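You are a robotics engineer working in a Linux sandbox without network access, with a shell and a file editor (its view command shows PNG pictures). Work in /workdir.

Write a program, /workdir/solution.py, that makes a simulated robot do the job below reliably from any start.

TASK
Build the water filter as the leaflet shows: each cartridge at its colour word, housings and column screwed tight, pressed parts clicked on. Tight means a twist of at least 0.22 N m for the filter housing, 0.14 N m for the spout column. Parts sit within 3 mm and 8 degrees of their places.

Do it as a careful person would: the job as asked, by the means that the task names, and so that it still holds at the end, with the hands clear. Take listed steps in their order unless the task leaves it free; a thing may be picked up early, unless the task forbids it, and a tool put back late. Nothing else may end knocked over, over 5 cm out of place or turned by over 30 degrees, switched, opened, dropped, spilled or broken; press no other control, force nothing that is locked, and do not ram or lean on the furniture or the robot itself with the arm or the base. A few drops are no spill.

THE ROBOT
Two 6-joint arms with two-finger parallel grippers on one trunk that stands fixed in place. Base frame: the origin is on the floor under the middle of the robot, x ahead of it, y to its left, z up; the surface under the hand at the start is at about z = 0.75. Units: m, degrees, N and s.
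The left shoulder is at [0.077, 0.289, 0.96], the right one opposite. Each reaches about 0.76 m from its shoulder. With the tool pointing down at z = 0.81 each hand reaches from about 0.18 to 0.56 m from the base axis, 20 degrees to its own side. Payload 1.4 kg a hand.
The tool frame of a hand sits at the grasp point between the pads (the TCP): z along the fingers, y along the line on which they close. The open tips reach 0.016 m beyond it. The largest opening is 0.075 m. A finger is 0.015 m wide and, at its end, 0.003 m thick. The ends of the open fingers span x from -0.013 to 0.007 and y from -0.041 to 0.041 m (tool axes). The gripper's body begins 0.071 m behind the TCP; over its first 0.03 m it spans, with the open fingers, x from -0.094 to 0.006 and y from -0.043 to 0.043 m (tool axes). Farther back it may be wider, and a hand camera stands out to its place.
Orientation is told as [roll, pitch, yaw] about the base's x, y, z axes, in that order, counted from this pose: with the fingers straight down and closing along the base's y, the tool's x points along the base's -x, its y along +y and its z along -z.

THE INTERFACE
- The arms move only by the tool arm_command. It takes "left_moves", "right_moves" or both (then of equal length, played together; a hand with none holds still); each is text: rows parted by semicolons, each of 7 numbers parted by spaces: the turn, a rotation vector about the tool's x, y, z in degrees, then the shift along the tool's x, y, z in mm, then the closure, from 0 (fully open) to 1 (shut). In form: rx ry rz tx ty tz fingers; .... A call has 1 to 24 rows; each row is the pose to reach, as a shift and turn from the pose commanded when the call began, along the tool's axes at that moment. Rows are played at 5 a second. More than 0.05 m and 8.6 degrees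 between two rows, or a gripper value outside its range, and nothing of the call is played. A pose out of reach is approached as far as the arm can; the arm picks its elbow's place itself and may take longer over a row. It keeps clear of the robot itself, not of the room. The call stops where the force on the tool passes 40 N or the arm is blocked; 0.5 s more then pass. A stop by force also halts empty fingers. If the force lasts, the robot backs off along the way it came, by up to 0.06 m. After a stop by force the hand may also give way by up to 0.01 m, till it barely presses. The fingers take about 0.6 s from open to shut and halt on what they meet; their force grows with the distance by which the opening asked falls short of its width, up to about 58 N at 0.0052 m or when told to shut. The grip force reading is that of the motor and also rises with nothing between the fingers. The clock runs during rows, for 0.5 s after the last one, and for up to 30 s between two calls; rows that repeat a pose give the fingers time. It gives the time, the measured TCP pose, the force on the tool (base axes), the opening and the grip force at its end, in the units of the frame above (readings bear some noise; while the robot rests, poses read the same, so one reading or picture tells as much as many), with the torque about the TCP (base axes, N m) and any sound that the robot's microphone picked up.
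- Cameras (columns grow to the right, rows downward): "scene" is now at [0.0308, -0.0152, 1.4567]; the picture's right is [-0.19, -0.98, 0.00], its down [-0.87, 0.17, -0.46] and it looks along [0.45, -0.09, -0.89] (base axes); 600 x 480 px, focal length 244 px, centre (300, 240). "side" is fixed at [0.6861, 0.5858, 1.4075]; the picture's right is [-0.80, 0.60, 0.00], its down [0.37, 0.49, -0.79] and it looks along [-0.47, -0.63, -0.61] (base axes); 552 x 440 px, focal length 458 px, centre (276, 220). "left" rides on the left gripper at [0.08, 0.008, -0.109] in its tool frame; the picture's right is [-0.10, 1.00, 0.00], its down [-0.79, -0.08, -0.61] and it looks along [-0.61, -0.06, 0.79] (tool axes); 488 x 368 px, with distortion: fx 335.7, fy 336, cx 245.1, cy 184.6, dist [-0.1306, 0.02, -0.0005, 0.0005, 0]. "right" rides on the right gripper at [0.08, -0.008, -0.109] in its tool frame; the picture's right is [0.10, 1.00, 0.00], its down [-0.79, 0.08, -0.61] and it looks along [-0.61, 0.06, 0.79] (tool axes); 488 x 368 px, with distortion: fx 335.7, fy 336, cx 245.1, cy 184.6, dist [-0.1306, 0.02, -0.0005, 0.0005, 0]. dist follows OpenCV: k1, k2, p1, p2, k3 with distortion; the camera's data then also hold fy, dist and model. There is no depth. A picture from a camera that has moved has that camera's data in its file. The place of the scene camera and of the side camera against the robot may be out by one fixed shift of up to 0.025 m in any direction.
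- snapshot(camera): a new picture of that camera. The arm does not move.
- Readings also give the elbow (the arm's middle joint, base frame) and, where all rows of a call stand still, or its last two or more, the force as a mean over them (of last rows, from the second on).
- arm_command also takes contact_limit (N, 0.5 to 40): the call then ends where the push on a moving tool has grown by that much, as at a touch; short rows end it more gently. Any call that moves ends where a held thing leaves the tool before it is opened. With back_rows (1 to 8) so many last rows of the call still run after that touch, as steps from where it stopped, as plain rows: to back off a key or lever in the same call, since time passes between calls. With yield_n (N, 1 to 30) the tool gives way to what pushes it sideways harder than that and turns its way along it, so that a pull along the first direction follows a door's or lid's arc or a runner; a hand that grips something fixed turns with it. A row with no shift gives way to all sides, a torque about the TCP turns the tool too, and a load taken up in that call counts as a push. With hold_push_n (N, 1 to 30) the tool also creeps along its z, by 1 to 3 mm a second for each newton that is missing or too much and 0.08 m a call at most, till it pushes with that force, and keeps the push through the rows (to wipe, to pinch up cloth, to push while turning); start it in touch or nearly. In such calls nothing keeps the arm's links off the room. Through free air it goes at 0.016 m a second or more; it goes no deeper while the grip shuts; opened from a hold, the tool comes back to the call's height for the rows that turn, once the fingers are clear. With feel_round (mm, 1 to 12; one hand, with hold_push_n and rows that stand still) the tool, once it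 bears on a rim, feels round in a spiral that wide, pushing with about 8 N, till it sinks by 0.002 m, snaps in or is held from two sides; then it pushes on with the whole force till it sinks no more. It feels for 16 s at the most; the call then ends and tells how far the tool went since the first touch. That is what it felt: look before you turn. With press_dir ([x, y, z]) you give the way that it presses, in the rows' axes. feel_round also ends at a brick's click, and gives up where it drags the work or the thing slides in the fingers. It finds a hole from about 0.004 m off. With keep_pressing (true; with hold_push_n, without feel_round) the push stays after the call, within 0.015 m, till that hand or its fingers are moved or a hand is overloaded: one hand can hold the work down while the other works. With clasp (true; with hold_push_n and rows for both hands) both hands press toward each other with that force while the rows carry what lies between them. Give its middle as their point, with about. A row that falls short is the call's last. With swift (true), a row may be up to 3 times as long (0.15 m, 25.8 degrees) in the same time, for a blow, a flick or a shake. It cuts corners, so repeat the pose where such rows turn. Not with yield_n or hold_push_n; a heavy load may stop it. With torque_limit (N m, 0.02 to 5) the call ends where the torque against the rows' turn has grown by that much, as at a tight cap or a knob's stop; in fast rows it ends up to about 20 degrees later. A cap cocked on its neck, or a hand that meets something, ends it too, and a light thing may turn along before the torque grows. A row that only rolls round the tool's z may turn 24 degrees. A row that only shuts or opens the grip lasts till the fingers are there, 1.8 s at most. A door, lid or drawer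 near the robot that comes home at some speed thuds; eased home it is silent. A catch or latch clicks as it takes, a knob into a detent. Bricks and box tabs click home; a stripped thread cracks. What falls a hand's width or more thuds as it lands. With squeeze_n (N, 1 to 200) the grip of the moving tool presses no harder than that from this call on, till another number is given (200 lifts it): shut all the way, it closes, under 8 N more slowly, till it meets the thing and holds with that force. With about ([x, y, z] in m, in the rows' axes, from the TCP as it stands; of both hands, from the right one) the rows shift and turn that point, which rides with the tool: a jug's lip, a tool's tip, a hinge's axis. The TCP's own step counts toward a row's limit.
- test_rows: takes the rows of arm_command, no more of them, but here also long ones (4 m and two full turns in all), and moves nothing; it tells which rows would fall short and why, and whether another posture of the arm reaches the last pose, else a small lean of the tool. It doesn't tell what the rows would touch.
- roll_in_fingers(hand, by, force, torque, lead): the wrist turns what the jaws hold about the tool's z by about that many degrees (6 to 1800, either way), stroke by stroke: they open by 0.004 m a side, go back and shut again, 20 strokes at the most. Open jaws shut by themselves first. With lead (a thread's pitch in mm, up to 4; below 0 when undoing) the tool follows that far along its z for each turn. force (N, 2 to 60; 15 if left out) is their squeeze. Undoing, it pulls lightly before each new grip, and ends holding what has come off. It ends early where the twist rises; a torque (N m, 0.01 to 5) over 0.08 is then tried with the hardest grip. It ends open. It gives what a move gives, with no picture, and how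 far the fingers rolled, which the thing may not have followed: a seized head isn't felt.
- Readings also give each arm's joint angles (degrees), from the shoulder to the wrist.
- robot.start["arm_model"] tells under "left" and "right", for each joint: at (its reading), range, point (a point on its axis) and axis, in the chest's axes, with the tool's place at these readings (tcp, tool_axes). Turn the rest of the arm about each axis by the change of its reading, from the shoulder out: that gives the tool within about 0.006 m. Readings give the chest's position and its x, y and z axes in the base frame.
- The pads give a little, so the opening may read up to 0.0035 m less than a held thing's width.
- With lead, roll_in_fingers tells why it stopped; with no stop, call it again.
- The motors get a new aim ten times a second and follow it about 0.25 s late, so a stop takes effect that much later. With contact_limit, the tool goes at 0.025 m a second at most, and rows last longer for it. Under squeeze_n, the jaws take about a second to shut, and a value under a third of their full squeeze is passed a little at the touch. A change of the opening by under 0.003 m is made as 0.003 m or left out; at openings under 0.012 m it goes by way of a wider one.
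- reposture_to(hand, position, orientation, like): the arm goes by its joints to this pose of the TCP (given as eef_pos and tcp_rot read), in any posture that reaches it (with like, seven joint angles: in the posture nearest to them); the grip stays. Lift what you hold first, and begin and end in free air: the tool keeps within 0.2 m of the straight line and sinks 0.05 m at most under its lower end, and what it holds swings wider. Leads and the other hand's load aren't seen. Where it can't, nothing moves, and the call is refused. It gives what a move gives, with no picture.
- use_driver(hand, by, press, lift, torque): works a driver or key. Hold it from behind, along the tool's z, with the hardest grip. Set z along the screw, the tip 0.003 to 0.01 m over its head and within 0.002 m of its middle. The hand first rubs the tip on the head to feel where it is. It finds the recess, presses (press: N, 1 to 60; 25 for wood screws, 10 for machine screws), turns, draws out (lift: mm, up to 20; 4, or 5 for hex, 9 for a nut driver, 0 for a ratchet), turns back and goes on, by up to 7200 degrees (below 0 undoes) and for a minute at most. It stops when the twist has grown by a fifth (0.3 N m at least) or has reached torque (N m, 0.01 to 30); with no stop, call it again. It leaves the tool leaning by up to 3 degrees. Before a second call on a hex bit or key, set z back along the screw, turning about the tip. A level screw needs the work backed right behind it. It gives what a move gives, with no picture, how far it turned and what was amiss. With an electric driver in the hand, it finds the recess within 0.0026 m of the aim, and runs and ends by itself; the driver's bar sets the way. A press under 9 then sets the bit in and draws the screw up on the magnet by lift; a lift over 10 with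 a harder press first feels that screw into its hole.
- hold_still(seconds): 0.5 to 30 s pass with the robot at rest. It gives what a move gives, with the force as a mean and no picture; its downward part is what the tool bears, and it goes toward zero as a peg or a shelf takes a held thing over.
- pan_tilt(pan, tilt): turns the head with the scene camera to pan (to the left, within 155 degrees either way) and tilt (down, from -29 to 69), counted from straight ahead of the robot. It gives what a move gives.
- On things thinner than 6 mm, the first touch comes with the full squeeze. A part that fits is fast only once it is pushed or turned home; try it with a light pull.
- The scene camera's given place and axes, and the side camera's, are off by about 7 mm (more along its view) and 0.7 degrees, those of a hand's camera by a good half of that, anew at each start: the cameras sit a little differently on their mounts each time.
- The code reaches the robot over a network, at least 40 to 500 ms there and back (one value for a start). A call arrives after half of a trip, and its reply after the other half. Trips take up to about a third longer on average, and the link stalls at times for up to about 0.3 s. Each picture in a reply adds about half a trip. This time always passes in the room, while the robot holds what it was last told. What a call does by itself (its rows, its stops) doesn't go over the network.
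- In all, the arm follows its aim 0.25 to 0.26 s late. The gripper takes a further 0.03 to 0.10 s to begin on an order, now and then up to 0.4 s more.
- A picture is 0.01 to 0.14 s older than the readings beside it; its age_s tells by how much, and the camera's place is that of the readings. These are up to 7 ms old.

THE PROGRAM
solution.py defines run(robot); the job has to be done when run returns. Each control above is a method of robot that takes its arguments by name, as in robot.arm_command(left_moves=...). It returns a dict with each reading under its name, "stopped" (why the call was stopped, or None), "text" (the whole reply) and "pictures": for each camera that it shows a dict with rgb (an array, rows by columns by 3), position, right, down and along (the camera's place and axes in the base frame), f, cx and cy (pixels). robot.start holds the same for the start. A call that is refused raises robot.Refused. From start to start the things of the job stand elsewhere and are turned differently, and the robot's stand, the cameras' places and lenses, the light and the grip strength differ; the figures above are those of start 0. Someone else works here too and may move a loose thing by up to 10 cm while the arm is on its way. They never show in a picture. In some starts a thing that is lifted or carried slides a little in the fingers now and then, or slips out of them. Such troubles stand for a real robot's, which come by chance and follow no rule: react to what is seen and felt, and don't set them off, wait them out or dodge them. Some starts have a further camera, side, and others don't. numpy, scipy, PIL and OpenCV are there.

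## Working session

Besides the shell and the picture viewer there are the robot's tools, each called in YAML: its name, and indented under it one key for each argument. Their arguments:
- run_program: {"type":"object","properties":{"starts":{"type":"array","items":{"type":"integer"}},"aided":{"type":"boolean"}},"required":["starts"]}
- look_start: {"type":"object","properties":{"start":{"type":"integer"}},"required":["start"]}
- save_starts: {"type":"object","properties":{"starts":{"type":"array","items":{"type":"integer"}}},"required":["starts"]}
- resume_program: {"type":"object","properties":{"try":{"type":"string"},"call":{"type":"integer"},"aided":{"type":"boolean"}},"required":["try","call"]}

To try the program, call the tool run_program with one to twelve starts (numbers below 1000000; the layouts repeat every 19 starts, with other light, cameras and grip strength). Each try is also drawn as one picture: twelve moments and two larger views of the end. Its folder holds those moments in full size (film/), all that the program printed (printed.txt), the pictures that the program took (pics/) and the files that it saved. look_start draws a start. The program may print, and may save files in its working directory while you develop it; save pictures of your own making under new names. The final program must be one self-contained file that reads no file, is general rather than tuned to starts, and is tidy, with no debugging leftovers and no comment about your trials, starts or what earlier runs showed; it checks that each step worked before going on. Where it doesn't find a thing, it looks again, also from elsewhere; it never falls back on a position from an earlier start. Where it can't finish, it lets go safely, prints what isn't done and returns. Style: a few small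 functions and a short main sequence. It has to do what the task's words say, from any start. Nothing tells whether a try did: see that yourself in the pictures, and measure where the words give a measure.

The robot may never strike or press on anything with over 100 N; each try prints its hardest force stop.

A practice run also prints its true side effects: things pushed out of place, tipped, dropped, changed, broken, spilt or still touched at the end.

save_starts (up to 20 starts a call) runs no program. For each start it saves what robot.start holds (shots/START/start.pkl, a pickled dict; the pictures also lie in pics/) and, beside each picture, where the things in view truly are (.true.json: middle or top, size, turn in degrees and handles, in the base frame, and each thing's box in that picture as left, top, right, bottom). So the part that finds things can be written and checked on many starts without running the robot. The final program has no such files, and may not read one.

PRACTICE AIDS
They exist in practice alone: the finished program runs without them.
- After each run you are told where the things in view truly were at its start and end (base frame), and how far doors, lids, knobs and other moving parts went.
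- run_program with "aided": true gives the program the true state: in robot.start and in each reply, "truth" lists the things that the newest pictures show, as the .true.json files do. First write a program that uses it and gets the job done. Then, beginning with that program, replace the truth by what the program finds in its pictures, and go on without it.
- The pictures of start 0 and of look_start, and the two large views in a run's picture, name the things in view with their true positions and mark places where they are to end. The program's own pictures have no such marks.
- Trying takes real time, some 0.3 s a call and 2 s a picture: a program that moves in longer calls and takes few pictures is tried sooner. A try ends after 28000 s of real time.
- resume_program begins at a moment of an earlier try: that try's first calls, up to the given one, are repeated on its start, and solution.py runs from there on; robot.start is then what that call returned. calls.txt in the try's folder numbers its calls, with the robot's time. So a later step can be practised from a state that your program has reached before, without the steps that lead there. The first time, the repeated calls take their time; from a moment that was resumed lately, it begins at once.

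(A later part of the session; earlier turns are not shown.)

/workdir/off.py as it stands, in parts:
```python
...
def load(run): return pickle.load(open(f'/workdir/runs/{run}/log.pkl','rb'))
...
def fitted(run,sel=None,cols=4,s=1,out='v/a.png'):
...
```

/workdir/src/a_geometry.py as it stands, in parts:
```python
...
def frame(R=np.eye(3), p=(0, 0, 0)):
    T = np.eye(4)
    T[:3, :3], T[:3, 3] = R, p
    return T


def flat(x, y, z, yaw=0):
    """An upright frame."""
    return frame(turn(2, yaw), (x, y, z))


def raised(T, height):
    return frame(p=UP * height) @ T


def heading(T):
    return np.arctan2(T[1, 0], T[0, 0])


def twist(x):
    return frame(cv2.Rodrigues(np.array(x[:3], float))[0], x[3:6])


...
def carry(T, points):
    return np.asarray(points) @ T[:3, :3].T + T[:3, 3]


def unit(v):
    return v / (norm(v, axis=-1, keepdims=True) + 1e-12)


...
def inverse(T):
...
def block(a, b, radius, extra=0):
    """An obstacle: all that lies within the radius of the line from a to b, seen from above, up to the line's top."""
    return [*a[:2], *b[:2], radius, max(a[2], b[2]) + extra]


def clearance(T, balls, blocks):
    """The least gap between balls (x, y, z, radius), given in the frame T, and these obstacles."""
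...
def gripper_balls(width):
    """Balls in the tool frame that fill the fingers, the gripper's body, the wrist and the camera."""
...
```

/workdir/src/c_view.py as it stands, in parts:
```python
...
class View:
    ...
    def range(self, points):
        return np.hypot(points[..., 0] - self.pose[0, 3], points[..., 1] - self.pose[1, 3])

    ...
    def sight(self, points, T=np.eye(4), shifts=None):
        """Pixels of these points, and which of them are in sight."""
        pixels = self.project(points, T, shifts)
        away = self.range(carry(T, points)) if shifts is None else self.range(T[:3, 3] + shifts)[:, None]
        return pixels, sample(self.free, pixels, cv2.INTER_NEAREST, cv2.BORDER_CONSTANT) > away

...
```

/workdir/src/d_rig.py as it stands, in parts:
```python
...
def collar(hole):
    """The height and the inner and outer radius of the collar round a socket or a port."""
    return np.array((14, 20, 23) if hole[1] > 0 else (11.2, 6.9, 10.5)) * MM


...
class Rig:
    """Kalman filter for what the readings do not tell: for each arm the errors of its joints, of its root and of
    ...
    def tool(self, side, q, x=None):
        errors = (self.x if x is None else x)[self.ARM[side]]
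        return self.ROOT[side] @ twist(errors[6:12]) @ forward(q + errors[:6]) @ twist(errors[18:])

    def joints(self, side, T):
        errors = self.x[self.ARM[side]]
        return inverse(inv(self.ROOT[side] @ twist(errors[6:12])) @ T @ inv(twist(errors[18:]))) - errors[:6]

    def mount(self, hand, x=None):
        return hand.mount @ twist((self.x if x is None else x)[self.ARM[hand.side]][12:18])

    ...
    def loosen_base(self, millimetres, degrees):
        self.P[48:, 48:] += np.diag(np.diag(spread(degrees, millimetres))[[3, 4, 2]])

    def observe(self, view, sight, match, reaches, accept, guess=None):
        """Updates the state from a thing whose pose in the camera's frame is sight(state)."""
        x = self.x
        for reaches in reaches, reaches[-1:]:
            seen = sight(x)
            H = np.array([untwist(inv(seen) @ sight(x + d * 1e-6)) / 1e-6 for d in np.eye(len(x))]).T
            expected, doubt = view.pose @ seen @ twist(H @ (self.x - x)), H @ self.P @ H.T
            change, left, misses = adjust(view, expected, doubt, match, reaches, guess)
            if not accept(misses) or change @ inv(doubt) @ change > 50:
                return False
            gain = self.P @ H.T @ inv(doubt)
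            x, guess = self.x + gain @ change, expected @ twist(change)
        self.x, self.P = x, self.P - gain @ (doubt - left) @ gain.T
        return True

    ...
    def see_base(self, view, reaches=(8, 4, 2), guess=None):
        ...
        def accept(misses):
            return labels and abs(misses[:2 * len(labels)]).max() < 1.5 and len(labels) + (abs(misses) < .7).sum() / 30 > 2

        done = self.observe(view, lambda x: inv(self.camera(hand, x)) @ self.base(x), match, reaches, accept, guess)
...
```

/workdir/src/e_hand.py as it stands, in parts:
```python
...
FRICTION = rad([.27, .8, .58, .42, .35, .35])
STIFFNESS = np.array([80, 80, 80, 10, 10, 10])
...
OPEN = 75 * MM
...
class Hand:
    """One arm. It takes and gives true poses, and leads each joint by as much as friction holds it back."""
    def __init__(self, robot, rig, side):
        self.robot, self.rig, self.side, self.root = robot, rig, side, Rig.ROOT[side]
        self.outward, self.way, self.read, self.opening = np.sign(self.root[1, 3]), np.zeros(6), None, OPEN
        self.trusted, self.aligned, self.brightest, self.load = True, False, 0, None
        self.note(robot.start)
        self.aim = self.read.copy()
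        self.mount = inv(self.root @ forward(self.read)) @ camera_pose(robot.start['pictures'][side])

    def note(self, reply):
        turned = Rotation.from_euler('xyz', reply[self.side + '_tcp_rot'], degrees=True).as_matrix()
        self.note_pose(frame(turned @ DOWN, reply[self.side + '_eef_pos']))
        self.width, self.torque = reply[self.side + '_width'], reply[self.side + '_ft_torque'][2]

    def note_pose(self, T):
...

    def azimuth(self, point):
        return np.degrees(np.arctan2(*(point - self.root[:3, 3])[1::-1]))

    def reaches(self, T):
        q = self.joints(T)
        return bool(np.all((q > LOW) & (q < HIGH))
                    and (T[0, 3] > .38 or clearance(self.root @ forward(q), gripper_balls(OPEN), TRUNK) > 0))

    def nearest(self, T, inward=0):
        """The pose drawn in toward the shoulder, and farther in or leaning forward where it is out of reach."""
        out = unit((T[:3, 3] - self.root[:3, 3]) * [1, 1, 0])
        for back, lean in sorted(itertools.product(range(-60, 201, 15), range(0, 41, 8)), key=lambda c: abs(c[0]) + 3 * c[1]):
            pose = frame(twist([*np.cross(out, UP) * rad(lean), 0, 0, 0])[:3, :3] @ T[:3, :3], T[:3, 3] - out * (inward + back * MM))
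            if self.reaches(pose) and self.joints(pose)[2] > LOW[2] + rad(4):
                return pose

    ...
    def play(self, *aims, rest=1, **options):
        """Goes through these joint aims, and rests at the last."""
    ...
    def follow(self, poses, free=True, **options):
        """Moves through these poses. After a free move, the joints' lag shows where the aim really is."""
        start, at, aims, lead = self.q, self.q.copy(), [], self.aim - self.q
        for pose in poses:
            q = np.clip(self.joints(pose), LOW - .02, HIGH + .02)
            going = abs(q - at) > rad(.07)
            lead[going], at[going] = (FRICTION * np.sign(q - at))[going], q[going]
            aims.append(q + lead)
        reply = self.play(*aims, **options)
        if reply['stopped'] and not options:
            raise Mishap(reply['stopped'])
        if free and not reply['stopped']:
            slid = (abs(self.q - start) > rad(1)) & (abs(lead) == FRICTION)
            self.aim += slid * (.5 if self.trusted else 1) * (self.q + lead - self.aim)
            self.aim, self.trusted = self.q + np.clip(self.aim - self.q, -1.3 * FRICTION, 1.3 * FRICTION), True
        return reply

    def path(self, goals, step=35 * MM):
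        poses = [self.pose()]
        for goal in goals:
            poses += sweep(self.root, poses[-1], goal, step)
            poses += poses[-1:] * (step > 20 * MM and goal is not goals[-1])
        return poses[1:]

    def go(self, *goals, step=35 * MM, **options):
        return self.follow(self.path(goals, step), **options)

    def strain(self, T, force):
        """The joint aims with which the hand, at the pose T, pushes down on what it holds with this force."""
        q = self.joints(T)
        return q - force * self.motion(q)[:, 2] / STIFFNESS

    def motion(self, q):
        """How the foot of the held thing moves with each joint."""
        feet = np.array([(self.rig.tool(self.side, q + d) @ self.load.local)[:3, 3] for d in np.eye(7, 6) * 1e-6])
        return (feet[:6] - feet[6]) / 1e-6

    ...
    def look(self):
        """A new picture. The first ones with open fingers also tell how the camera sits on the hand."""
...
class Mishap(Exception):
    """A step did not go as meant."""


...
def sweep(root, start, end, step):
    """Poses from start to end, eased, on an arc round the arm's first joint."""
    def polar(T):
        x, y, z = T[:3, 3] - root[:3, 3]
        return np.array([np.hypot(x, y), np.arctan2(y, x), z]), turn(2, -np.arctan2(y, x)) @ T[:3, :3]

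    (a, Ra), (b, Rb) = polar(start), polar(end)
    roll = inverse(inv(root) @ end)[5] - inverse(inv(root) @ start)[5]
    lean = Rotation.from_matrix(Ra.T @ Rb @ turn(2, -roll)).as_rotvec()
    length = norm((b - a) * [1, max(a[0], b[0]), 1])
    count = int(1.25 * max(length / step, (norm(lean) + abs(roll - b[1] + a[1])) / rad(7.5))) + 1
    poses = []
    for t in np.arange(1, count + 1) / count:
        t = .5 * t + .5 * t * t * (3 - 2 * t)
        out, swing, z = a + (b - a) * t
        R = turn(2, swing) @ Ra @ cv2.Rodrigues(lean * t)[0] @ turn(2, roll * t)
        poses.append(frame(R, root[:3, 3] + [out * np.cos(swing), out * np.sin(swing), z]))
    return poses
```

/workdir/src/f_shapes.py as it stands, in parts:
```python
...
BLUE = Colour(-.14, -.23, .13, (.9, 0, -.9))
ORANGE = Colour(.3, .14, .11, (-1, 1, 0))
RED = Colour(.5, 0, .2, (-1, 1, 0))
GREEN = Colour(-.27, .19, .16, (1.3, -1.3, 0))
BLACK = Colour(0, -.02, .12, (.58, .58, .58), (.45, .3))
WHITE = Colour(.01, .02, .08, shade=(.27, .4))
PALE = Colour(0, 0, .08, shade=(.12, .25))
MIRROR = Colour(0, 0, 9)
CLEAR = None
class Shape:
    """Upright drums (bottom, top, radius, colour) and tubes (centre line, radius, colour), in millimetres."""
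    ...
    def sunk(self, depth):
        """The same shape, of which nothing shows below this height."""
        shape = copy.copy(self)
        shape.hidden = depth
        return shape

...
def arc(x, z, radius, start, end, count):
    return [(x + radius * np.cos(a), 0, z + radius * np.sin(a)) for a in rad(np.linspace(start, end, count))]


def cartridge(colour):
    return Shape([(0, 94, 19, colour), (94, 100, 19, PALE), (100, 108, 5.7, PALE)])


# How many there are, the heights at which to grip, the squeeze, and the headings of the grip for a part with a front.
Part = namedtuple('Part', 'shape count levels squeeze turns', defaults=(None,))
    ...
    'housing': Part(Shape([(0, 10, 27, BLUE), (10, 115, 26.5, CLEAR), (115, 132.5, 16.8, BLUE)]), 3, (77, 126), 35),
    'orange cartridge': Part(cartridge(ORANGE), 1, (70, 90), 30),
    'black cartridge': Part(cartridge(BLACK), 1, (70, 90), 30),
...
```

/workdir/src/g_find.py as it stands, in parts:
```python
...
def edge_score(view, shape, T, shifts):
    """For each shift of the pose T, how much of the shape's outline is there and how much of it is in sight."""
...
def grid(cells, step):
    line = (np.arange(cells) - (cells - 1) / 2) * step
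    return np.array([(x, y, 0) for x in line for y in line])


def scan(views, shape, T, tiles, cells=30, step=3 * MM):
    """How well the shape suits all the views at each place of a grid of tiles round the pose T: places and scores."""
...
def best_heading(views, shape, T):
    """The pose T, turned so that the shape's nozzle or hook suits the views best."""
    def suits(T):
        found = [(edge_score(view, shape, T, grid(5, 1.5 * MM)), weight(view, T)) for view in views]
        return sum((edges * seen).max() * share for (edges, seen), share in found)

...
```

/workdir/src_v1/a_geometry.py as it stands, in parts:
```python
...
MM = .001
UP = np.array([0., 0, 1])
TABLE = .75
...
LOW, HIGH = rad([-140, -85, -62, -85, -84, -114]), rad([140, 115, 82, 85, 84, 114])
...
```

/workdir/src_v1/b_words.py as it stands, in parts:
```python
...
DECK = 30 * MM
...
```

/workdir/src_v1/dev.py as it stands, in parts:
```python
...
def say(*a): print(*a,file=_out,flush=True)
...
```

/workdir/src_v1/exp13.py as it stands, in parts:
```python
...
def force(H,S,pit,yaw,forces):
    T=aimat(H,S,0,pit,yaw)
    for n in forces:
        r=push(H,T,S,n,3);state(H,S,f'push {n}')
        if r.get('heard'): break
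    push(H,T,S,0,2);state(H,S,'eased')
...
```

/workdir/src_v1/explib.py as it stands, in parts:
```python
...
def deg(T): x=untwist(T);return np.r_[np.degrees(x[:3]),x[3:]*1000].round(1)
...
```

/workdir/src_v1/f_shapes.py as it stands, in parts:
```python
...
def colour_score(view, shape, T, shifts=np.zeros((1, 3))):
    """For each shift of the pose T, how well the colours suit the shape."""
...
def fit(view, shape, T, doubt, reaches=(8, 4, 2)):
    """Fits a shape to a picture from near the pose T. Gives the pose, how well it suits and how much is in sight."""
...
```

```bash
cd /workdir && grep -n -B3 "left the tool" runs/*/dev.txt | cut -c1-190 | head -30; head -12 runs/020_start19/dev.txt | cut -c1-150; head -12 runs/020_start20/dev.txt | cut -c1-150; cat t7.py t8.py | cut -c1-260
```

```text
runs/007_start4/dev.txt-15- at grasp [-1.69 -1.09 -0.33]
runs/007_start4/dev.txt-16-   #32 74s arm_command {'squeeze_n': 2}  
runs/007_start4/dev.txt-17- width 0.0499 5.5
runs/007_start4/dev.txt:18:   #34 79s arm_command {} stopped in row 5 (right hand): the held thing left the tool; the commanded pose is now the measured one {'stopped in row 5 (right hand)':
--
runs/007_start4/dev.txt-32- at grasp [0.7  0.23 1.13]
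runs/007_start4/dev.txt-33-   #53 106s arm_command {'squeeze_n': 5}  
runs/007_start4/dev.txt-34- width 0.0494 6.4
runs/007_start4/dev.txt:35:   #55 111s arm_command {} stopped in row 5 (right hand): the held thing left the tool; the commanded pose is now the measured one {'stopped in row 5 (right hand)'
--
runs/007_start4/dev.txt-47- at grasp [-1.48  1.54  0.12]
runs/007_start4/dev.txt-48-   #70 135s arm_command {'squeeze_n': 1}  
runs/007_start4/dev.txt-49- width 0.0544 1.9
runs/007_start4/dev.txt:50:   #72 138s arm_command {} stopped in row 5 (right hand): the held thing left the tool; the commanded pose is now the measured one {'stopped in row 5 (right hand)'
--
runs/016_start4/dev.txt-66-10 w 0.033 [ 2.43 -5.63  2.41]
runs/016_start4/dev.txt-67-   t 762.1 [1.9, -3.7, 2.7] [0.0, 0.15, 0.25] own [-0.08 -0.95 -0.55 -3.78  0.38 -0.94] [0.04 2.12 2.8 ]
runs/016_start4/dev.txt-68-   t 764.6 [-0.3, -5.3, 2.5] [0.14, 0.04, 0.32] own [-1.63  1.61 -0.67  4.78  6.61  1.26] [7.54 3.67 3.12]
runs/016_start4/dev.txt:69:   #457 768s arm_command {} stopped in row 9 (right hand): the held thing left the tool; the commanded pose is now the measured one {'stopped in row 9 (right hand)
aligned True
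right seek 1.3732412 [ 0.39 -0.1 ]
right seek 2.3286362 [ 0.34 -0.11]
  True [-0.2 -0.1 -0.2  0.3  0.2  2.7] [ 0.28 -0.14  0.93]
   #11 27s arm_command {}  {'right hand out of reach, approached as far as the arm can': "row 4 (row 4: the arm would meet the robot's body; short by 
  True [ 0.1 -0.   0.1  0.1 -0.5  0.3] [ 0.22 -0.18  0.93]
  True [ 0.4  0.   0.3  0.  -0.7 -0.3] [ 0.28 -0.1   0.93]
  True [-0.  -0.  -0.2  0.6 -0.   0.4] [ 0.13 -0.13  0.93]
  True [ 0.1  0.  -0.  -1.  -0.1 -0.1] [ 0.32 -0.14  0.93]
  opp True
  opp True
  opp True
aligned False
right seek 3.4410667 [ 0.55 -0.13]
  True [-0.2  0.2 -0.4 -5.3  7.3  3.1] [ 0.48 -0.16  0.93]
  True [ 0.4 -0.  -0.1 -2.  -1.4  0.3] [ 0.41 -0.18  0.93]
  True [-0.2 -0.3  0.2 -1.7  1.   1.1] [ 0.49 -0.12  0.93]
  True [ 0.2 -0.2 -0.2 -0.5 -0.5 -0.8] [ 0.34 -0.1   0.93]
  True [ 0.1  0.  -0.  -0.5  0.  -0.1] [ 0.48 -0.2   0.93]
  opp False
  opp True
  opp True
  opp True
  opp False
from off import *
for s in (20,19):
  S=[l for l in load(f'020_start{s}') if l[0]=='snap' and l[2]=='left']
  for l in S[1:4]:
    v=mkview(l);v.rig.words[0,0]=1;t=time.time();ok,B=v.rig.find_base(v.hand,v);print(s,ok,B[:2,3]*1000,np.degrees(v.rig.x[:6]),time.time()-t)
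from off import *
for run in ['019_start5','019_start13','019_start16']+[f'020_start{s}' for s in (26,30,33,36)]:
    L=load(run);S=[l for l in L if l[0]=='snap'];m=[l for l in L if l[0]=='mark'][-1];x=m[2].copy();x[18:24]=x[42:48]=0
    V=[mkview(l,x) for l in S];tr={t['name']:t for v in V for t in v.truth};B=tr['filter base'];off=V[0].rig.base()@inv(flat(*B['centre'][:2],.75,rad(B['yaw'])))
    for name,k in(('carbon','black'),('sediment','white')):
        T=off@flat(*tr[name+' cartridge']['centre'][:2],.754);out=[]
        for v in V:
            if weight(v,T)<.4 or not v.sight(np.array([[0,0,.05]]),T)[1][0]: continue
            T1,q,s=fit(v,SHAPES[k+' cartridge'],T,spread(.5,5),(12,6,3))
            if q<.4 or s<.7: continue
            sk=SHAPES[k+' cartridge'].skin(carry(inv(T1),v.pose[:3,3]));px,seen=v.sight(sk[0][0],T1);b=sample(v.rgb,px)[seen].mean(1)
            grey=np.median(v.rgb[-40:,180:310]);out.append((np.median(b)/np.percentile(v.rgb.mean(2),90),np.median(b)/grey,np.median(b)))
        print(run,k,*np.array(out).T.round(2)[:2],np.median(np.array(out)[:,2]))
```

```bash
cd /workdir && mkdir -p old && mv src/exp*.py src/hang.py src/blob.py old/ && cp src/dev.py old/dev_old.py && python3 - <<'EOF'
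import re
def sub(f,a,b):
    s=open(f).read();assert s.count(a)==1,(f,a,s.count(a));open(f,'w').write(s.replace(a,b))
# straight sweeps
sub('src/e_hand.py','''    """Poses from start to end, eased, on an arc round the arm's first joint."""
    def polar(T):
        x, y, z = T[:3, 3] - root[:3, 3]
        return np.array([np.hypot(x, y), np.arctan2(y, x), z]), turn(2, -np.arctan2(y, x)) @ T[:3, :3]

    (a, Ra), (b, Rb) = polar(start), polar(end)
    roll = inverse(inv(root) @ end)[5] - inverse(inv(root) @ start)[5]
    lean = Rotation.from_matrix(Ra.T @ Rb @ turn(2, -roll)).as_rotvec()
    length = norm((b - a) * [1, max(a[0], b[0]), 1])
    count = int(1.25 * max(length / step, (norm(lean) + abs(roll - b[1] + a[1])) / rad(7.5))) + 1
    poses = []
    for t in np.arange(1, count + 1) / count:
        t = .5 * t + .5 * t * t * (3 - 2 * t)
        out, swing, z = a + (b - a) * t
        R = turn(2, swing) @ Ra @ cv2.Rodrigues(lean * t)[0] @ turn(2, roll * t)
        poses.append(frame(R, root[:3, 3] + [out * np.cos(swing), out * np.sin(swing), z]))
    return poses
''','''    """Poses from start to end, eased, on a line that bends round the arm's first joint where it is near that."""
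    a, b = start[:3, 3] - root[:3, 3], end[:3, 3] - root[:3, 3]
    swings, outs = np.arctan2(*np.transpose([a, b])[1::-1]), norm([a[:2], b[:2]], axis=1)
    Ra, Rb = (turn(2, -swing) @ T[:3, :3] for swing, T in zip(swings, (start, end)))
    roll = inverse(inv(root) @ end)[5] - inverse(inv(root) @ start)[5]
    lean = Rotation.from_matrix(Ra.T @ Rb @ turn(2, -roll)).as_rotvec()
    count = int(1.25 * max(norm(b - a) / step, (norm(lean) + abs(roll - swings[1] + swings[0])) / rad(7.5))) + 1
    poses = []
    for t in np.arange(1, count + 1) / count:
        t = .5 * t + .5 * t * t * (3 - 2 * t)
        p = a + (b - a) * t
        p[:2] *= max(1, min(np.interp(t, (0, 1), outs), .35) / norm(p[:2]))
        R = turn(2, np.arctan2(p[1], p[0])) @ Ra @ cv2.Rodrigues(lean * t)[0] @ turn(2, roll * t)
        poses.append(frame(R, root[:3, 3] + p))
    return poses
''')
sub('src/e_hand.py','''self.trusted, self.aligned, self.brightest, self.load = True, False, 0, None''','''self.trusted, self.aligned, self.brightest, self.load, self.heard = True, False, 0, None, \'\'''')
sub('src/e_hand.py','''        self.width, self.torque = reply[self.side + '_width'], reply[self.side + '_ft_torque'][2]
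''','''        self.width, self.heard = reply[self.side + '_width'], self.heard + str(reply.get('heard', ''))
''')
sub('src/e_hand.py','''        if reply['stopped'] and not options:
            raise Mishap(reply['stopped'])
        if free''','''        if reply['stopped'] and 'torque grew' not in reply['stopped']:
            raise Mishap(reply['stopped'])
        if free''')
sub('src/e_hand.py','''    def strain(self, T, force):
        """The joint aims with which the hand, at the pose T, pushes down on what it holds with this force."""
        q = self.joints(T)
        return q - force * self.motion(q)[:, 2] / STIFFNESS
''','''    def holding(self, T):
        """The tool's pose that puts the held thing at the pose T."""
        return T @ inv(self.load.local)

    def push(self, T, force):
        """Pushes the held thing down along the upright through T with this force. Gives its height over T."""
        G = self.holding(raised(T, self.height_over(T)))
        q = self.joints(G)
        lead = FRICTION * np.sign(self.joints(raised(G, -force * MM / 10)) - q)
        self.play(q + lead - force * self.motion(q)[:, 2] / STIFFNESS, rest=3)
        return self.height_over(T)

    def peck(self, T, depth):
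        """Sets the held thing down through the pose T by the shoulder joint alone, so that friction in the others
        cannot spoil its aim. Gives how far below T it got."""
        shoulder, bias = np.eye(6)[1], np.zeros(3)
        line = self.motion(self.joints(self.holding(T)))[1]
        for allowed in np.linspace(1, 2, 10) * MM:
            hover = frame(p=bias + line / line[2] * 4 * MM) @ self.holding(T)
            self.go(raised(hover, 10 * MM), hover, step=6 * MM)
            foot = self.load.pose()[:3, 3] - T[:3, 3]
            miss = foot - line / line[2] * foot[2]
            if norm(miss) < allowed:
                break
            bias -= .4 * miss
        aim = np.where(shoulder, self.q + FRICTION, self.aim)
        self.play(*(aim - shoulder * (foot[2] + depth) / line[2] * k / 4 for k in range(1, 5)))
        say('     peck tries %d miss'%round((allowed/MM-1)*9+1),miss[:2]*1000,'depth %.1f'%(-self.height_over(T)*1000))
        return -self.height_over(T)

    def height_over(self, T):
        return self.load.pose()[2, 3] - T[2, 3]
''')
sub('src/d_rig.py','''            return labels and abs(misses[:2 * len(labels)]).max() < 1.5 and len(labels) + (abs(misses) < .7).sum() / 30 > 2
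''','''            close = abs(misses) < .7
            return (all(abs(misses[:2 * len(labels)]) < 1.5) and len(labels) + close.sum() / 25 > 2
                    and (labels or guess is None and close.mean() > .6))
''')
sub('src/d_rig.py','''    def observe(self,''','''    def pin_base(self):
        """Takes the base's place as it is now known for the one that everything else is measured from."""
        self.P -= self.P[:, 48:] @ inv(self.P[48:, 48:]) @ self.P[48:]

    def observe(self,''')
s=open('src/f_shapes.py').read()
i=s.index('# How many there are');s=s[:i]+'''# How many there are; the levels for the fingertips; the squeeze; the height over its place at which it meets what
# takes it, and that at which it sits; and for a part with a front, the headings that the hand may have against it.
Part = namedtuple('Part', 'shape count levels squeeze entry seat turns', defaults=(0, (0,)))
WALL = 25.8
PARTS = {
    'housing': Part(Shape([(0, 10, 27, BLUE), (10, 115, 26.5, CLEAR), (115, 132.5, 16.8, BLUE)]), 3, (69, 118), 35, 14, 4),
    'orange cartridge': Part(cartridge(ORANGE), 1, (50, 66, 82), 30, 19),
    'black cartridge': Part(cartridge(BLACK), 1, (50, 66, 82), 30, 19),
    'white cartridge': Part(cartridge(WHITE), 1, (50, 66, 82), 30, 19),
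    'cap': Part(Shape([(.8, 13.7, 11.8, BLUE)]), 3, (4,), 50, 108, 100),
    'knob': Part(Shape([(.7, 16, 13, GREEN)]), 1, (5, 8), 50, 9.5),
    'limiter': Part(Shape([(1, 19.7, 6.2, RED)]), 1, (10,), 20, 11.2),
    'seal': Part(Shape(tubes=[([(x, z, 2) for x, _, z in arc(0, 0, WALL, 0, 350, 36)], 2.15, BLACK)]), 3, (-1,), 8, 14, 0, (0, 180)),
    'column': Part(Shape([(0, 55, 15, MIRROR), (55, 60, 9.5, PALE), (60, 73, 5.5, PALE)]), 1, (34, 42), 30, 11.2),
    'elbow': Part(Shape([(0, 34, 14.5, PALE), (34, 37, 12, PALE)],
                        [([(x, 0, 30) for x in (16, 18, 20)], 6.5, PALE), ([(x, 0, 30) for x in (23, 25, 27)], 5, PALE)]),
                  1, (14, 22), 50, 11.2, 0, (180, 170, 190, 160, 200, 150, 210, 0, 15, -15)),
    'strainer': Part(Shape([(1, 19.5, 6.4, PALE)]), 1, (10,), 20, 11.2),
    'spout': Part(Shape([(0, 27, 9.6, MIRROR), (27, 29.5, 7, PALE), (29.5, 62, 4.2, MIRROR)],
                        [(arc(21, 67.5, 21, 180, 90, 5) + [(31, 0, 88.5), (40, 0, 88.5)] + arc(50, 75.5, 13, 90, 0, 4)
                          + [(63, 0, 70), (63, 0, 65)], 4.2, MIRROR)]), 1, (46,), 50, 73, 60, (180, 0)),
}
'''
open('src/f_shapes.py','w').write(s)
EOF
cat > src/h_bench.py <<'EOF'


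# ---------------------------------------------------------------- what stands on the table

BOX = np.array(list(itertools.product((-125, 125), (-63, 63), (0, 30)))) * MM
TRAY = TABLE + 3 * MM
# Places (x, y to the hand's own side), pitch and yaw from which a hand sees its half of the table.
SURVEY = ((.44, .05, 20, -90), (.34, .05, 10, -60), (.28, .15, 20, 60), (.28, .25, 20, 60), (.44, .25, 20, 90), (.52, .22, 35, 10),
          (.5, .38, 35, 0), (.34, .35, 20, 90), (.28, .35, 20, -60), (.24, .45, 10, -30), (.46, .46, 25, -45), (.24, .25, -5, 0))


def world():
    return np.eye(4)


def apart(A, B):
    return norm(A[:2, 3] - B[:2, 3])


class Thing:
    """A part, at its pose in the frame of what carries it: the table, the base or a hand."""

    def __init__(self, kind, T):
        self.kind, self.part, self.shape = kind, PARTS[kind], PARTS[kind].shape
        self.carrier, self.local, self.mounted, self.missed = world, T, False, []

    def put(self, T, carrier=None):
        self.carrier = carrier or self.carrier
        self.local = inv(self.carrier()) @ T

    def pose(self):
        return self.carrier() @ self.local

    def top(self):
        return self.pose()[2, 3] + self.shape.height

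    def under(self, T, shape):
        """Whether this thing stands under or inside that shape at the pose T."""
        return apart(self.pose(), T) < 15 * MM and self.top() < T[2, 3] + shape.height


class Bench:
    """The hands, the base and the parts: where they are, and how to see them and get by them."""

    def __init__(self, robot):
        self.rig, self.things, self.vacant, self.phantoms = Rig(), [], [], []
        self.hands = [Hand(robot, self.rig, side) for side in ('right', 'left')]

    def on_base(self, points):
        return (abs(carry(inv(self.rig.base()), points)[..., :2]) < BOX[-1, :2]).all(-1)

    def base_blocks(self):
        base = self.rig.base()
        deck = [block(*carry(base, [(x * MM, y * MM, DECK) for x in (-108, 108)]), 21 * MM) for y in (-42, 0, 42)]
        return deck + [block(*carry(base, [hole, hole + UP * collar(hole)[0]]), collar(hole)[2], 3 * MM) for hole in HOLES]

    def obstacles(self, hand):
        if not self.things:
            return [block(UP * .89, UP * .89, 2)]
        blocks = [one for thing in self.things if thing is not hand.load for one in thing.shape.blocks(thing.pose())]
        return blocks + self.base_blocks() + [block(UP * .762, UP * .762, 2)]

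    def move(self, hand, goal):
        """Takes a hand to the goal by the lowest route that keeps clear of everything, with the other out of the way."""
        for other in self.hands:
            if other is not hand and norm(other.pose()[:3, 3] - other.parking[:3, 3]) > .05:
                other.go(*self.route(other, other.parking))
        hand.go(*self.route(hand, goal))

    def route(self, hand, goal):
        start, balls, blocks = hand.pose(), hand.balls(), self.obstacles(hand)

        def margin(goals):
            poses = [start] + hand.path(goals)
            gaps = np.array([clearance(T, balls, blocks) for T in poses])
            way = np.cumsum([0, *norm(np.diff([carry(T, balls[::9, :3])[:, :2] for T in poses], axis=0), axis=2).max(1)])
            needs = np.minimum(np.minimum(gaps[0] + .3 * way, gaps[-1] + .3 * (way[-1] - way)), 22 * MM)
            return (gaps - needs).min() + 3 * MM - sum(not hand.reaches(T) for T in poses[1:-1]) * 4 * MM

        def via(T, z):
            return hand.nearest(raised(T, z - T[2, 3])) if z > T[2, 3] + 5 * MM else None

        best = margin([goal]), [goal]
        for z in np.arange(min(start[2, 3], goal[2, 3]) + .02, 1.1, .02):
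            if best[0] < 0:
                goals = [T for T in (via(start, z), via(goal, z), goal) if T is not None]
                best = max(best, (margin(goals), goals), key=lambda route: route[0])
        if best[0] < 0: say('   ROUTE margin %.1f'%(best[0]*1000), [T[:3,3] for T in best[1]])
        return best[1]

    def mask(self, view, T=None, shape=None):
        """Tells a view what may hide this shape at the pose T or, with none, what may hide the base."""
        others = [thing for thing in self.things if thing.kind != 'seal'
                  and (T is None or not thing.under(raised(T, 9 * MM), shape))]
        beside_base = T is not None and T[2, 3] < TABLE + DECK - 9 * MM
        view.mask([carry(thing.pose(), thing.shape.corners) for thing in others] + [carry(self.rig.base(), BOX)] * beside_base)

    def measure(self, view, thing, doubt, seek=0, hidden=-1):
        """Fits a thing to a view from near where it should be. Gives its pose and how well that suits."""
        T, shape = thing.pose(), thing.shape.sunk(hidden)
        self.mask(view, T, shape)
        starts = [T]
        if seek:
            shifts = grid(int(seek / MM) | 1, 2 * MM)
            scores = colour_score(view, shape, T, shifts) * edge_score(view, shape, T, shifts)[0]
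            starts.append(frame(p=shifts[scores.argmax()]) @ T)
        if not shape.drums:
            starts += [T @ twist([np.cos(a) / 6, np.sin(a) / 6, 0, 0, 0, 0]) for T in starts for a in range(6)]
        T, quality, seen = max((fit(view, shape, T, doubt) for T in starts), key=lambda found: found[1])
        fitted(view, thing, T, quality, seen)
        return T, quality

    def see_base(self, view):
        self.mask(view)
        self.rig.loosen_base(1, .4)
        b0=self.rig.base()
        seen = self.rig.see_base(view)
        say('    base',seen,deg(inv(b0)@self.rig.base())[2:5])
        return seen

    def vantages(self, hand, point):
        """Poses from which the hand's camera sees this point, as low as is safe."""
        point = point + unit((hand.root[:3, 3] - point) * [1, 1, 0]) * .04
        balls, blocks = hand.balls(), self.obstacles(hand)
        for pitch, swing in (10, 0), (30, 0), (10, 50), (40, 30), (5, -50), (20, -35), (25, 60), (45, -25), (50, 0), (35, -50):
            R = tool(point, pitch, hand.azimuth(point) + swing * hand.outward)[:3, :3]
            eye, ray = R @ [.08, 0, -.109], R @ [-.35, 0, .937]
            poses = (frame(R, point - eye + ray * (height + eye[2]) / ray[2]) for height in (.12, .15, .18, .21, .24))
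            poses = (T for T in poses if T[0, 3] > .18 and hand.reaches(T) and clearance(T, balls, blocks) > 15 * MM)
            yield from itertools.islice(poses, 1)

    def find_base(self, hand):
        """Looks for the base, first where it was last seen."""
        spots = [np.array([x, y, TABLE + DECK]) for x, y in ((.47, -.09), (.36, -.05), (.55, -.1), (.45, .1), (.45, -.25))]
        spots = [self.rig.base()[:3, 3] + UP * DECK] * 3 * int(self.rig.words.any()) + spots * 2
        for count in range(12):
            poses = list(self.vantages(hand, spots.pop(0)))
            if not poses:
                continue
            self.move(hand, poses[count % min(len(poses), 3)])
            view = hand.look()
            if self.things and self.see_base(view):
                return
            if self.things and count == 2:
                self.rig.loosen_base(60, 15)
            if not self.things or count >= 2:
                found, likeliest = self.rig.find_base(view)
                say('  find_base', hand.side, found, likeliest[:2,3], hand.aligned)
                if found:
                    return
                spots.insert(count % 2, likeliest[:3, 3] + UP * DECK)
        raise Mishap('the base was not found')

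    def calibrate(self, hand):
        """Learns the errors of an arm by looking at the base from several sides."""
        self.find_base(hand)
        good = 0
        for T in list(self.vantages(hand, self.rig.base()[:3, 3] + UP * DECK)) * 2:
            if good < 5:
                self.move(hand, T)
                pre=inv(hand.pose())@self.rig.base()
                good += self.rig.see_base(hand.look(), (10, 4, 2))
                say('  cal',good,hand.aligned,deg(pre@inv(inv(hand.pose())@self.rig.base())))
        if good < 3:
            raise Mishap('the base was not seen well enough')

    def survey(self, hand, jitter=0):
        """Views of the hand's half of the table."""
        views, hand.opening = [], 0
        for x, y, pitch, yaw in SURVEY:
            T = tool((x, y * hand.outward, .96), pitch, yaw * hand.outward + jitter)
            if hand.reaches(T):
                self.move(hand, T)
                views.append(hand.look())
                if not self.things:
                    self.rig.see_base(views[-1])
        return views

    def take_stock(self):
        """Finds the base, calibrates both arms on it and finds the parts."""
        views = []
        for hand in self.hands:
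            self.calibrate(hand)
            views += self.survey(hand)
        self.rig.pin_base()
        for kind in PARTS:
            self.detect(views, kind)

    def detect(self, views, kind, middle=(.47, 0), tiles=(8, 15), leniency=1):
        """Adds the things of this kind that the views show and that are missing."""
        shape, count = PARTS[kind].shape, PARTS[kind].count
        bodies = [carry(thing.pose(), thing.shape.corners) for thing in self.things] + [carry(self.rig.base(), BOX)]
        for view in views:
            view.pose = self.rig.tool(view.hand.side, view.q) @ self.rig.mount(view.hand)
            view.mask(bodies)
        places, scores = scan(views, shape.core, flat(*middle, TRAY if shape.drums else TRAY + 5 * MM), tiles)
        scores[self.on_base(places)] = 0
        for phantom in self.phantoms:
            scores[norm(places[..., :2] - phantom.pose()[:2, 3], axis=2) < 15 * MM] *= .6 if phantom.kind == kind else 1
        least = .14 if kind in ('housing', 'orange cartridge', 'cap', 'knob', 'limiter') else .26
        while sum(thing.kind == kind for thing in self.things) < count:
            for thing in self.things:
                room = max(thing.shape.radius + shape.radius - 8 * MM, 15 * MM)
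                scores[norm(places[..., :2] - thing.pose()[:2, 3], axis=2) < room] = 0
            if scores.max() < least * leniency:
                say('  MISSING', kind, '%.2f'%scores.max(), places.reshape(-1, 3)[scores.argmax()]*1000)
                break
            T = flat(*places.reshape(-1, 3)[scores.argmax()])
            if shape.keyed:
                T = best_heading([view for view in views if view.sight(UP[None] * .02, T)[1][0]], shape, T)
            self.things.append(Thing(kind, T))
            say('  found', kind, '%.2f'%scores.max(), (T[:3,3]*1000).round(), round(np.degrees(heading(T))))

    def loose(self, kind):
        """The things of this kind that are yet to be mounted. With none at hand it looks for them, ever more widely."""
        def found():
            return [thing for thing in self.things if thing.kind == kind and not thing.mounted]

        lost = [phantom.pose() for phantom in self.phantoms if phantom.kind == kind][-1:]
        for T in lost * (sum(thing.kind == kind for thing in self.things) < PARTS[kind].count):
            self.detect(self.look_round(T[:3, 3]), kind, T[:2, 3], (4, 4))
        for jitter, leniency in (15, .9), (-15, .6):
            if not found():
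                self.detect([view for hand in self.hands for view in self.survey(hand, jitter)], kind, leniency=leniency)
        if not found():
            raise Unfinished(f'no {kind} was found')
        return found()

    def look_round(self, point):
        """Views of the table round a point."""
        hand = min(self.hands, key=lambda hand: norm(point - hand.root[:3, 3]))
        views, hand.opening = [], 0
        for k, shift in enumerate(((0, 0, 0), (.06, .06, 0), (.06, -.06, 0), (-.05, -.06, 0), (-.05, .06, 0))):
            poses = list(self.vantages(hand, np.array([*point[:2], TABLE + DECK]) + shift))
            if poses:
                self.move(hand, poses[k % len(poses)])
                views.append(hand.look())
        return views

    def lose(self, thing):
        """Forgets a thing that is not where it should be."""
        thing.put(thing.pose(), world)
        self.things.remove(thing)
        self.phantoms.append(thing)
        for hand in self.hands:
            hand.load = None if hand.load is thing else hand.load
EOF
cat > src/i_plan.py <<'EOF'


# ---------------------------------------------------------------- choosing how to hold a part

# The tool's pose in the part's frame, the height of the fingertips there, the part's width, and what speaks against it.
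Grip = namedtuple('Grip', 'frame level width cost')
Plan = namedtuple('Plan', 'cost hand grip poses')
PITCHES = -20, -10, 0, 10, 20, 27, 34, 41, 48, 55, 62
ROOM = 17 * MM


def pitch_cost(pitch):
    return ((pitch - 18) / 20) ** 2


def wall_grip(radius, level, pitch, turn, cost=0):
    """A grip on the wall of a ring, at the ring's +y side."""
    side = 1 if abs(turn) < 90 else -1
    T = flat(0, 0, 0, rad(turn)) @ tool((0, side * radius * MM, level * MM), pitch) @ frame(p=(-pitch / 7 * MM, 0, -16 * MM))
    return Grip(T, level * MM, 4.3 * MM, pitch_cost(pitch) + cost)


@functools.cache
def grips(kind):
    part, found = PARTS[kind], []
    for (rank, level), pitch, turn in itertools.product(enumerate(part.levels), PITCHES, part.turns):
        if kind == 'seal':
            found.append(wall_grip(WALL, level, pitch, turn))
            continue
        height = level + 6 * np.cos(rad(pitch)) + 6.5 * abs(np.sin(rad(pitch)))
        width = 2 * next(radius for _, high, radius, _ in part.shape.drums if high > level * MM)
        cost = pitch_cost(pitch) + rank * (4 if kind == 'housing' else 1) + (np.sin(rad(turn)) / .35) ** 2
        found.append(Grip(tool(UP * height * MM, pitch, turn) @ frame(p=(0, 0, -10 * MM)), level * MM, width, cost))
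    return found


class Site:
    """A pose at which a thing is gripped or let go, and what stands round it. The hand has to reach it from above,
    with the thing at least as high as rise, and turned by each of the swings. A round thing may have any heading."""

    def __init__(self, bench, thing, T, rise=0, swings=(0,), keyed=False):
        self.thing, self.T, self.rise, self.swings, self.known = thing, T, rise, swings, {}
        self.keyed = keyed or thing.shape.keyed
        others = [other for other in bench.things if other is not thing and not other.under(T, thing.shape)]
        self.beside = [one for other in others for one in other.shape.blocks(other.pose())]
        self.below = [block(UP * TABLE, UP * TRAY, 2)]
        (self.below if bench.on_base(T[:3, 3]) else self.beside).extend(bench.base_blocks())

    def cost(self, hand, grip, T):
        low = T @ grip.frame
        high = raised(low, max(self.rise, clear_of(self.thing, grip)))
        if not (hand.reaches(low) and hand.reaches(high)) or low[1, 3] * hand.outward < -.25:
            return np.inf
        balls = gripper_balls(round(min(grip.width + ROOM, OPEN), 3))
        gap = min(clearance(low, balls, self.beside), clearance(low, balls[54:], self.below)) / MM
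        q = np.degrees([hand.joints(low), hand.joints(high)])
        limit = np.minimum(q - np.degrees(LOW), np.degrees(HIGH) - q).min()
        missed = sum(np.exp(-(norm(low[:3, 3] - point) / (15 * MM)) ** 2) for point in self.thing.missed)
        faults = (15 - gap) / 4, 5 - gap, (-42 - q[0, 2]) / 6, (8 - limit) / 3, abs(q[0, 4]) / 50, abs(q[0, 5]) / 80
        return (np.maximum(faults, 0) ** 2).sum() + 5 * missed if gap > 0 else np.inf

    def turned(self, grip, yaw):
        """The thing's pose with which the tool has this heading."""
        return self.T @ flat(0, 0, 0, rad(yaw + 90) - np.arctan2(*(self.T @ grip.frame)[1::-1, 1]))

    def best(self, hand, grip):
        """The least cost of this grip here, and the thing's pose for it."""
        if (hand, id(grip)) not in self.known:
            yaws = hand.azimuth(self.T[:3, 3]) + np.arange(-90, 91, 15)
            poses = [self.T] if self.keyed else [self.turned(grip, yaw) for yaw in yaws]
            costs = np.array([self.cost(hand, grip, T) for T in poses] + [np.inf] * len(self.swings))
            costs = np.max([np.roll(costs, k) for k in self.swings], 0)
            self.known[hand, id(grip)] = costs.min(), poses[costs.argmin()]
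        return self.known[hand, id(grip)]


def clear_of(thing, grip):
    """How far the hand has to rise for its fingers to be well clear of the thing."""
    return thing.shape.height - grip.level + 20 * MM


def plan(bench, choices, *sites):
    """The hand and the grip that serve best at all these sites."""
    best = Plan(np.inf, None, None, None)
    for grip, hand in itertools.product(sorted(choices, key=lambda grip: grip.cost), bench.hands):
        cost, poses = grip.cost, []
        for site in sites:
            if cost < best.cost:
                more, T = site.best(hand, grip)
                cost, poses = cost + more, poses + [T]
        if cost < best.cost:
            best = Plan(cost, hand, grip, poses)
    return best


def plan_transfer(bench, thing, target):
    """The best plan to take a thing to the target or, where no one grip will do, to a free spot on the way.
    Also tells which of these it is."""
    source, choices = Site(bench, thing, thing.pose()), grips(thing.kind)
    best = plan(bench, choices, source, target)
    total, direct = best.cost, True
    spots = bench.vacant + [carry(bench.rig.base(), (x * MM, -38 * MM, DECK)) for x in (-90, 0, 75)]
    for point, degrees in itertools.product(spots, range(0, 360, 45) if thing.shape.keyed else (0,)):
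        T = flat(*point, rad(degrees))
        if total > 14 and apart(T, thing.pose()) > 30 * MM and is_free(bench, thing, T):
            spot = Site(bench, thing, T)
            first = plan(bench, choices, source, spot)
            cost = first.cost + 6 + (plan(bench, choices, spot, target).cost if first.cost + 6 < total else 0)
            if cost < total:
                best, total, direct = first, cost, False
    return total, best, direct


def is_free(bench, thing, T):
    """Whether the thing can be stood at the pose T."""
    blocks = [one for other in bench.things if other is not thing for one in other.shape.blocks(other.pose())]
    foot = np.array([[0, 0, 0, thing.shape.radius]])
    return thing.kind != 'spout' and clearance(T, foot, blocks + bench.base_blocks()[3:]) > 10 * MM


def plan_strokes(bench, thing):
    """The hand, the grip, the thing's pose at the start and the angle of the longest stroke that turns it."""
    site, best = Site(bench, thing, thing.pose()), (-np.inf,)
    for hand, grip in itertools.product(bench.hands, grips(thing.kind)):
        poses = [site.turned(grip, hand.azimuth(site.T[:3, 3]) + yaw) for yaw in range(90, -91, -10)]
        costs = [site.cost(hand, grip, T) for T in poses]
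        for first, last in itertools.combinations(range(len(poses)), 2):
            worth = 6 * np.log(min(last - first, 14)) - max(costs[first:last + 1]) / 2 - grip.cost / 4 + grip.level / (10 * MM)
            if worth > best[0] and last - first <= 14:
                best = worth, hand, grip, poses[first], 10 * (last - first)
    if len(best) == 1:
        raise Mishap(f'there is no room to turn the {thing.kind}')
    return best[1:]
EOF
python3 - <<'EOF'
def sub(f,a,b):
    s=open(f).read();assert s.count(a)==1,(f,a,s.count(a));open(f,'w').write(s.replace(a,b))
f='/workdir/src/e_hand.py'
sub(f,'''        self.note(robot.start)
''','''        self.parking = tool((.26, self.outward * .42, 1), 10, self.outward * 20)
        self.note(robot.start)
''')
sub(f,'''    def azimuth(self''','''    def balls(self):
        """Balls in the tool frame that stand for the gripper and what it holds."""
        held = carry(self.load.local, self.load.shape.corners) if self.load else np.zeros((0, 3))
        return np.vstack([gripper_balls(round(max(self.width, self.opening), 2)), np.pad(held, ((0, 0), (0, 1)))])

    def azimuth(self''')
sub(f,'''    """A step did not go as meant."""
''','''    """A step did not go as meant, and may be tried again."""


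class Unfinished(Exception):
    """The job cannot be finished."""
''')
EOF
```

```text
(no output)
```

```bash
cd /workdir && ls src old && wc -l src/*.py && for f in src/[a-z]_*.py; do python3 -m py_compile $f || echo BAD $f; done; grep -n "def \|^class " src/e_hand.py src/h_bench.py src/i_plan.py | cut -c1-110
```

```text
old:
blob.py
dev_old.py
exp1.py
exp10.py
exp11.py
exp12.py
exp13.py
exp14.py
exp2.py
exp3.py
exp4.py
exp5.py
exp6.py
exp7.py
exp8.py
exp9.py
explib.py
hang.py

src:
a_geometry.py
b_words.py
c_view.py
d_rig.py
dev.py
e_hand.py
f_shapes.py
g_find.py
h_bench.py
i_plan.py
words.txt
  134 src/a_geometry.py
   26 src/b_words.py
  170 src/c_view.py
  139 src/d_rig.py
   28 src/dev.py
  203 src/e_hand.py
  118 src/f_shapes.py
  101 src/g_find.py
  246 src/h_bench.py
  133 src/i_plan.py
 1298 total
src/e_hand.py:10:def camera_pose(picture):
src/e_hand.py:15:class Hand:
src/e_hand.py:18:    def __init__(self, robot, rig, side):
src/e_hand.py:27:    def note(self, reply):
src/e_hand.py:32:    def note_pose(self, T):
src/e_hand.py:38:    def pose(self):
src/e_hand.py:41:    def joints(self, T):
src/e_hand.py:44:    def balls(self):
src/e_hand.py:49:    def azimuth(self, point):
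src/e_hand.py:52:    def reaches(self, T):
src/e_hand.py:57:    def nearest(self, T, inward=0):
src/e_hand.py:65:    def send(self, aims, **options):
src/e_hand.py:78:    def play(self, *aims, rest=1, **options):
src/e_hand.py:90:    def follow(self, poses, free=True, **options):
src/e_hand.py:107:    def path(self, goals, step=35 * MM):
src/e_hand.py:114:    def go(self, *goals, step=35 * MM, **options):
src/e_hand.py:117:    def holding(self, T):
src/e_hand.py:121:    def push(self, T, force):
src/e_hand.py:129:    def peck(self, T, depth):
src/e_hand.py:147:    def height_over(self, T):
src/e_hand.py:150:    def motion(self, q):
src/e_hand.py:155:    def jaws(self, width, rest=3, **options):
src/e_hand.py:159:    def look(self):
src/e_hand.py:173:class Mishap(Exception):
src/e_hand.py:177:class Unfinished(Exception):
src/e_hand.py:181:def in_steps(start, end):
src/e_hand.py:188:def sweep(root, start, end, step):
src/h_bench.py:12:def world():
src/h_bench.py:16:def apart(A, B):
src/h_bench.py:20:class Thing:
src/h_bench.py:23:    def __init__(self, kind, T):
src/h_bench.py:27:    def put(self, T, carrier=None):
src/h_bench.py:31:    def pose(self):
src/h_bench.py:34:    def top(self):
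src/h_bench.py:37:    def under(self, T, shape):
src/h_bench.py:42:class Bench:
src/h_bench.py:45:    def __init__(self, robot):
src/h_bench.py:49:    def on_base(self, points):
src/h_bench.py:52:    def base_blocks(self):
src/h_bench.py:57:    def obstacles(self, hand):
src/h_bench.py:63:    def move(self, hand, goal):
src/h_bench.py:70:    def route(self, hand, goal):
src/h_bench.py:73:        def margin(goals):
src/h_bench.py:80:        def via(T, z):
src/h_bench.py:91:    def mask(self, view, T=None, shape=None):
src/h_bench.py:98:    def measure(self, view, thing, doubt, seek=0, hidden=-1):
src/h_bench.py:113:    def see_base(self, view):
src/h_bench.py:121:    def vantages(self, hand, point):
src/h_bench.py:132:    def find_base(self, hand):
src/h_bench.py:154:    def calibrate(self, hand):
src/h_bench.py:167:    def survey(self, hand, jitter=0):
src/h_bench.py:179:    def take_stock(self):
src/h_bench.py:189:    def detect(self, views, kind, middle=(.47, 0), tiles=(8, 15), leniency=1):
src/h_bench.py:214:    def loose(self, kind):
src/h_bench.py:216:        def found():
src/h_bench.py:229:    def look_round(self, point):
src/h_bench.py:240:    def lose(self, thing):
src/i_plan.py:12:def pitch_cost(pitch):
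src/i_plan.py:16:def wall_grip(radius, level, pitch, turn, cost=0):
src/i_plan.py:24:def grips(kind):
src/i_plan.py:37:class Site:
src/i_plan.py:41:    def __init__(self, bench, thing, T, rise=0, swings=(0,), keyed=False):
src/i_plan.py:49:    def cost(self, hand, grip, T):
src/i_plan.py:62:    def turned(self, grip, yaw):
src/i_plan.py:66:    def best(self, hand, grip):
src/i_plan.py:77:def clear_of(thing, grip):
src/i_plan.py:82:def plan(bench, choices, *sites):
src/i_plan.py:96:def plan_transfer(bench, thing, target):
src/i_plan.py:114:def is_free(bench, thing, T):
src/i_plan.py:121:def plan_strokes(bench, thing):
```

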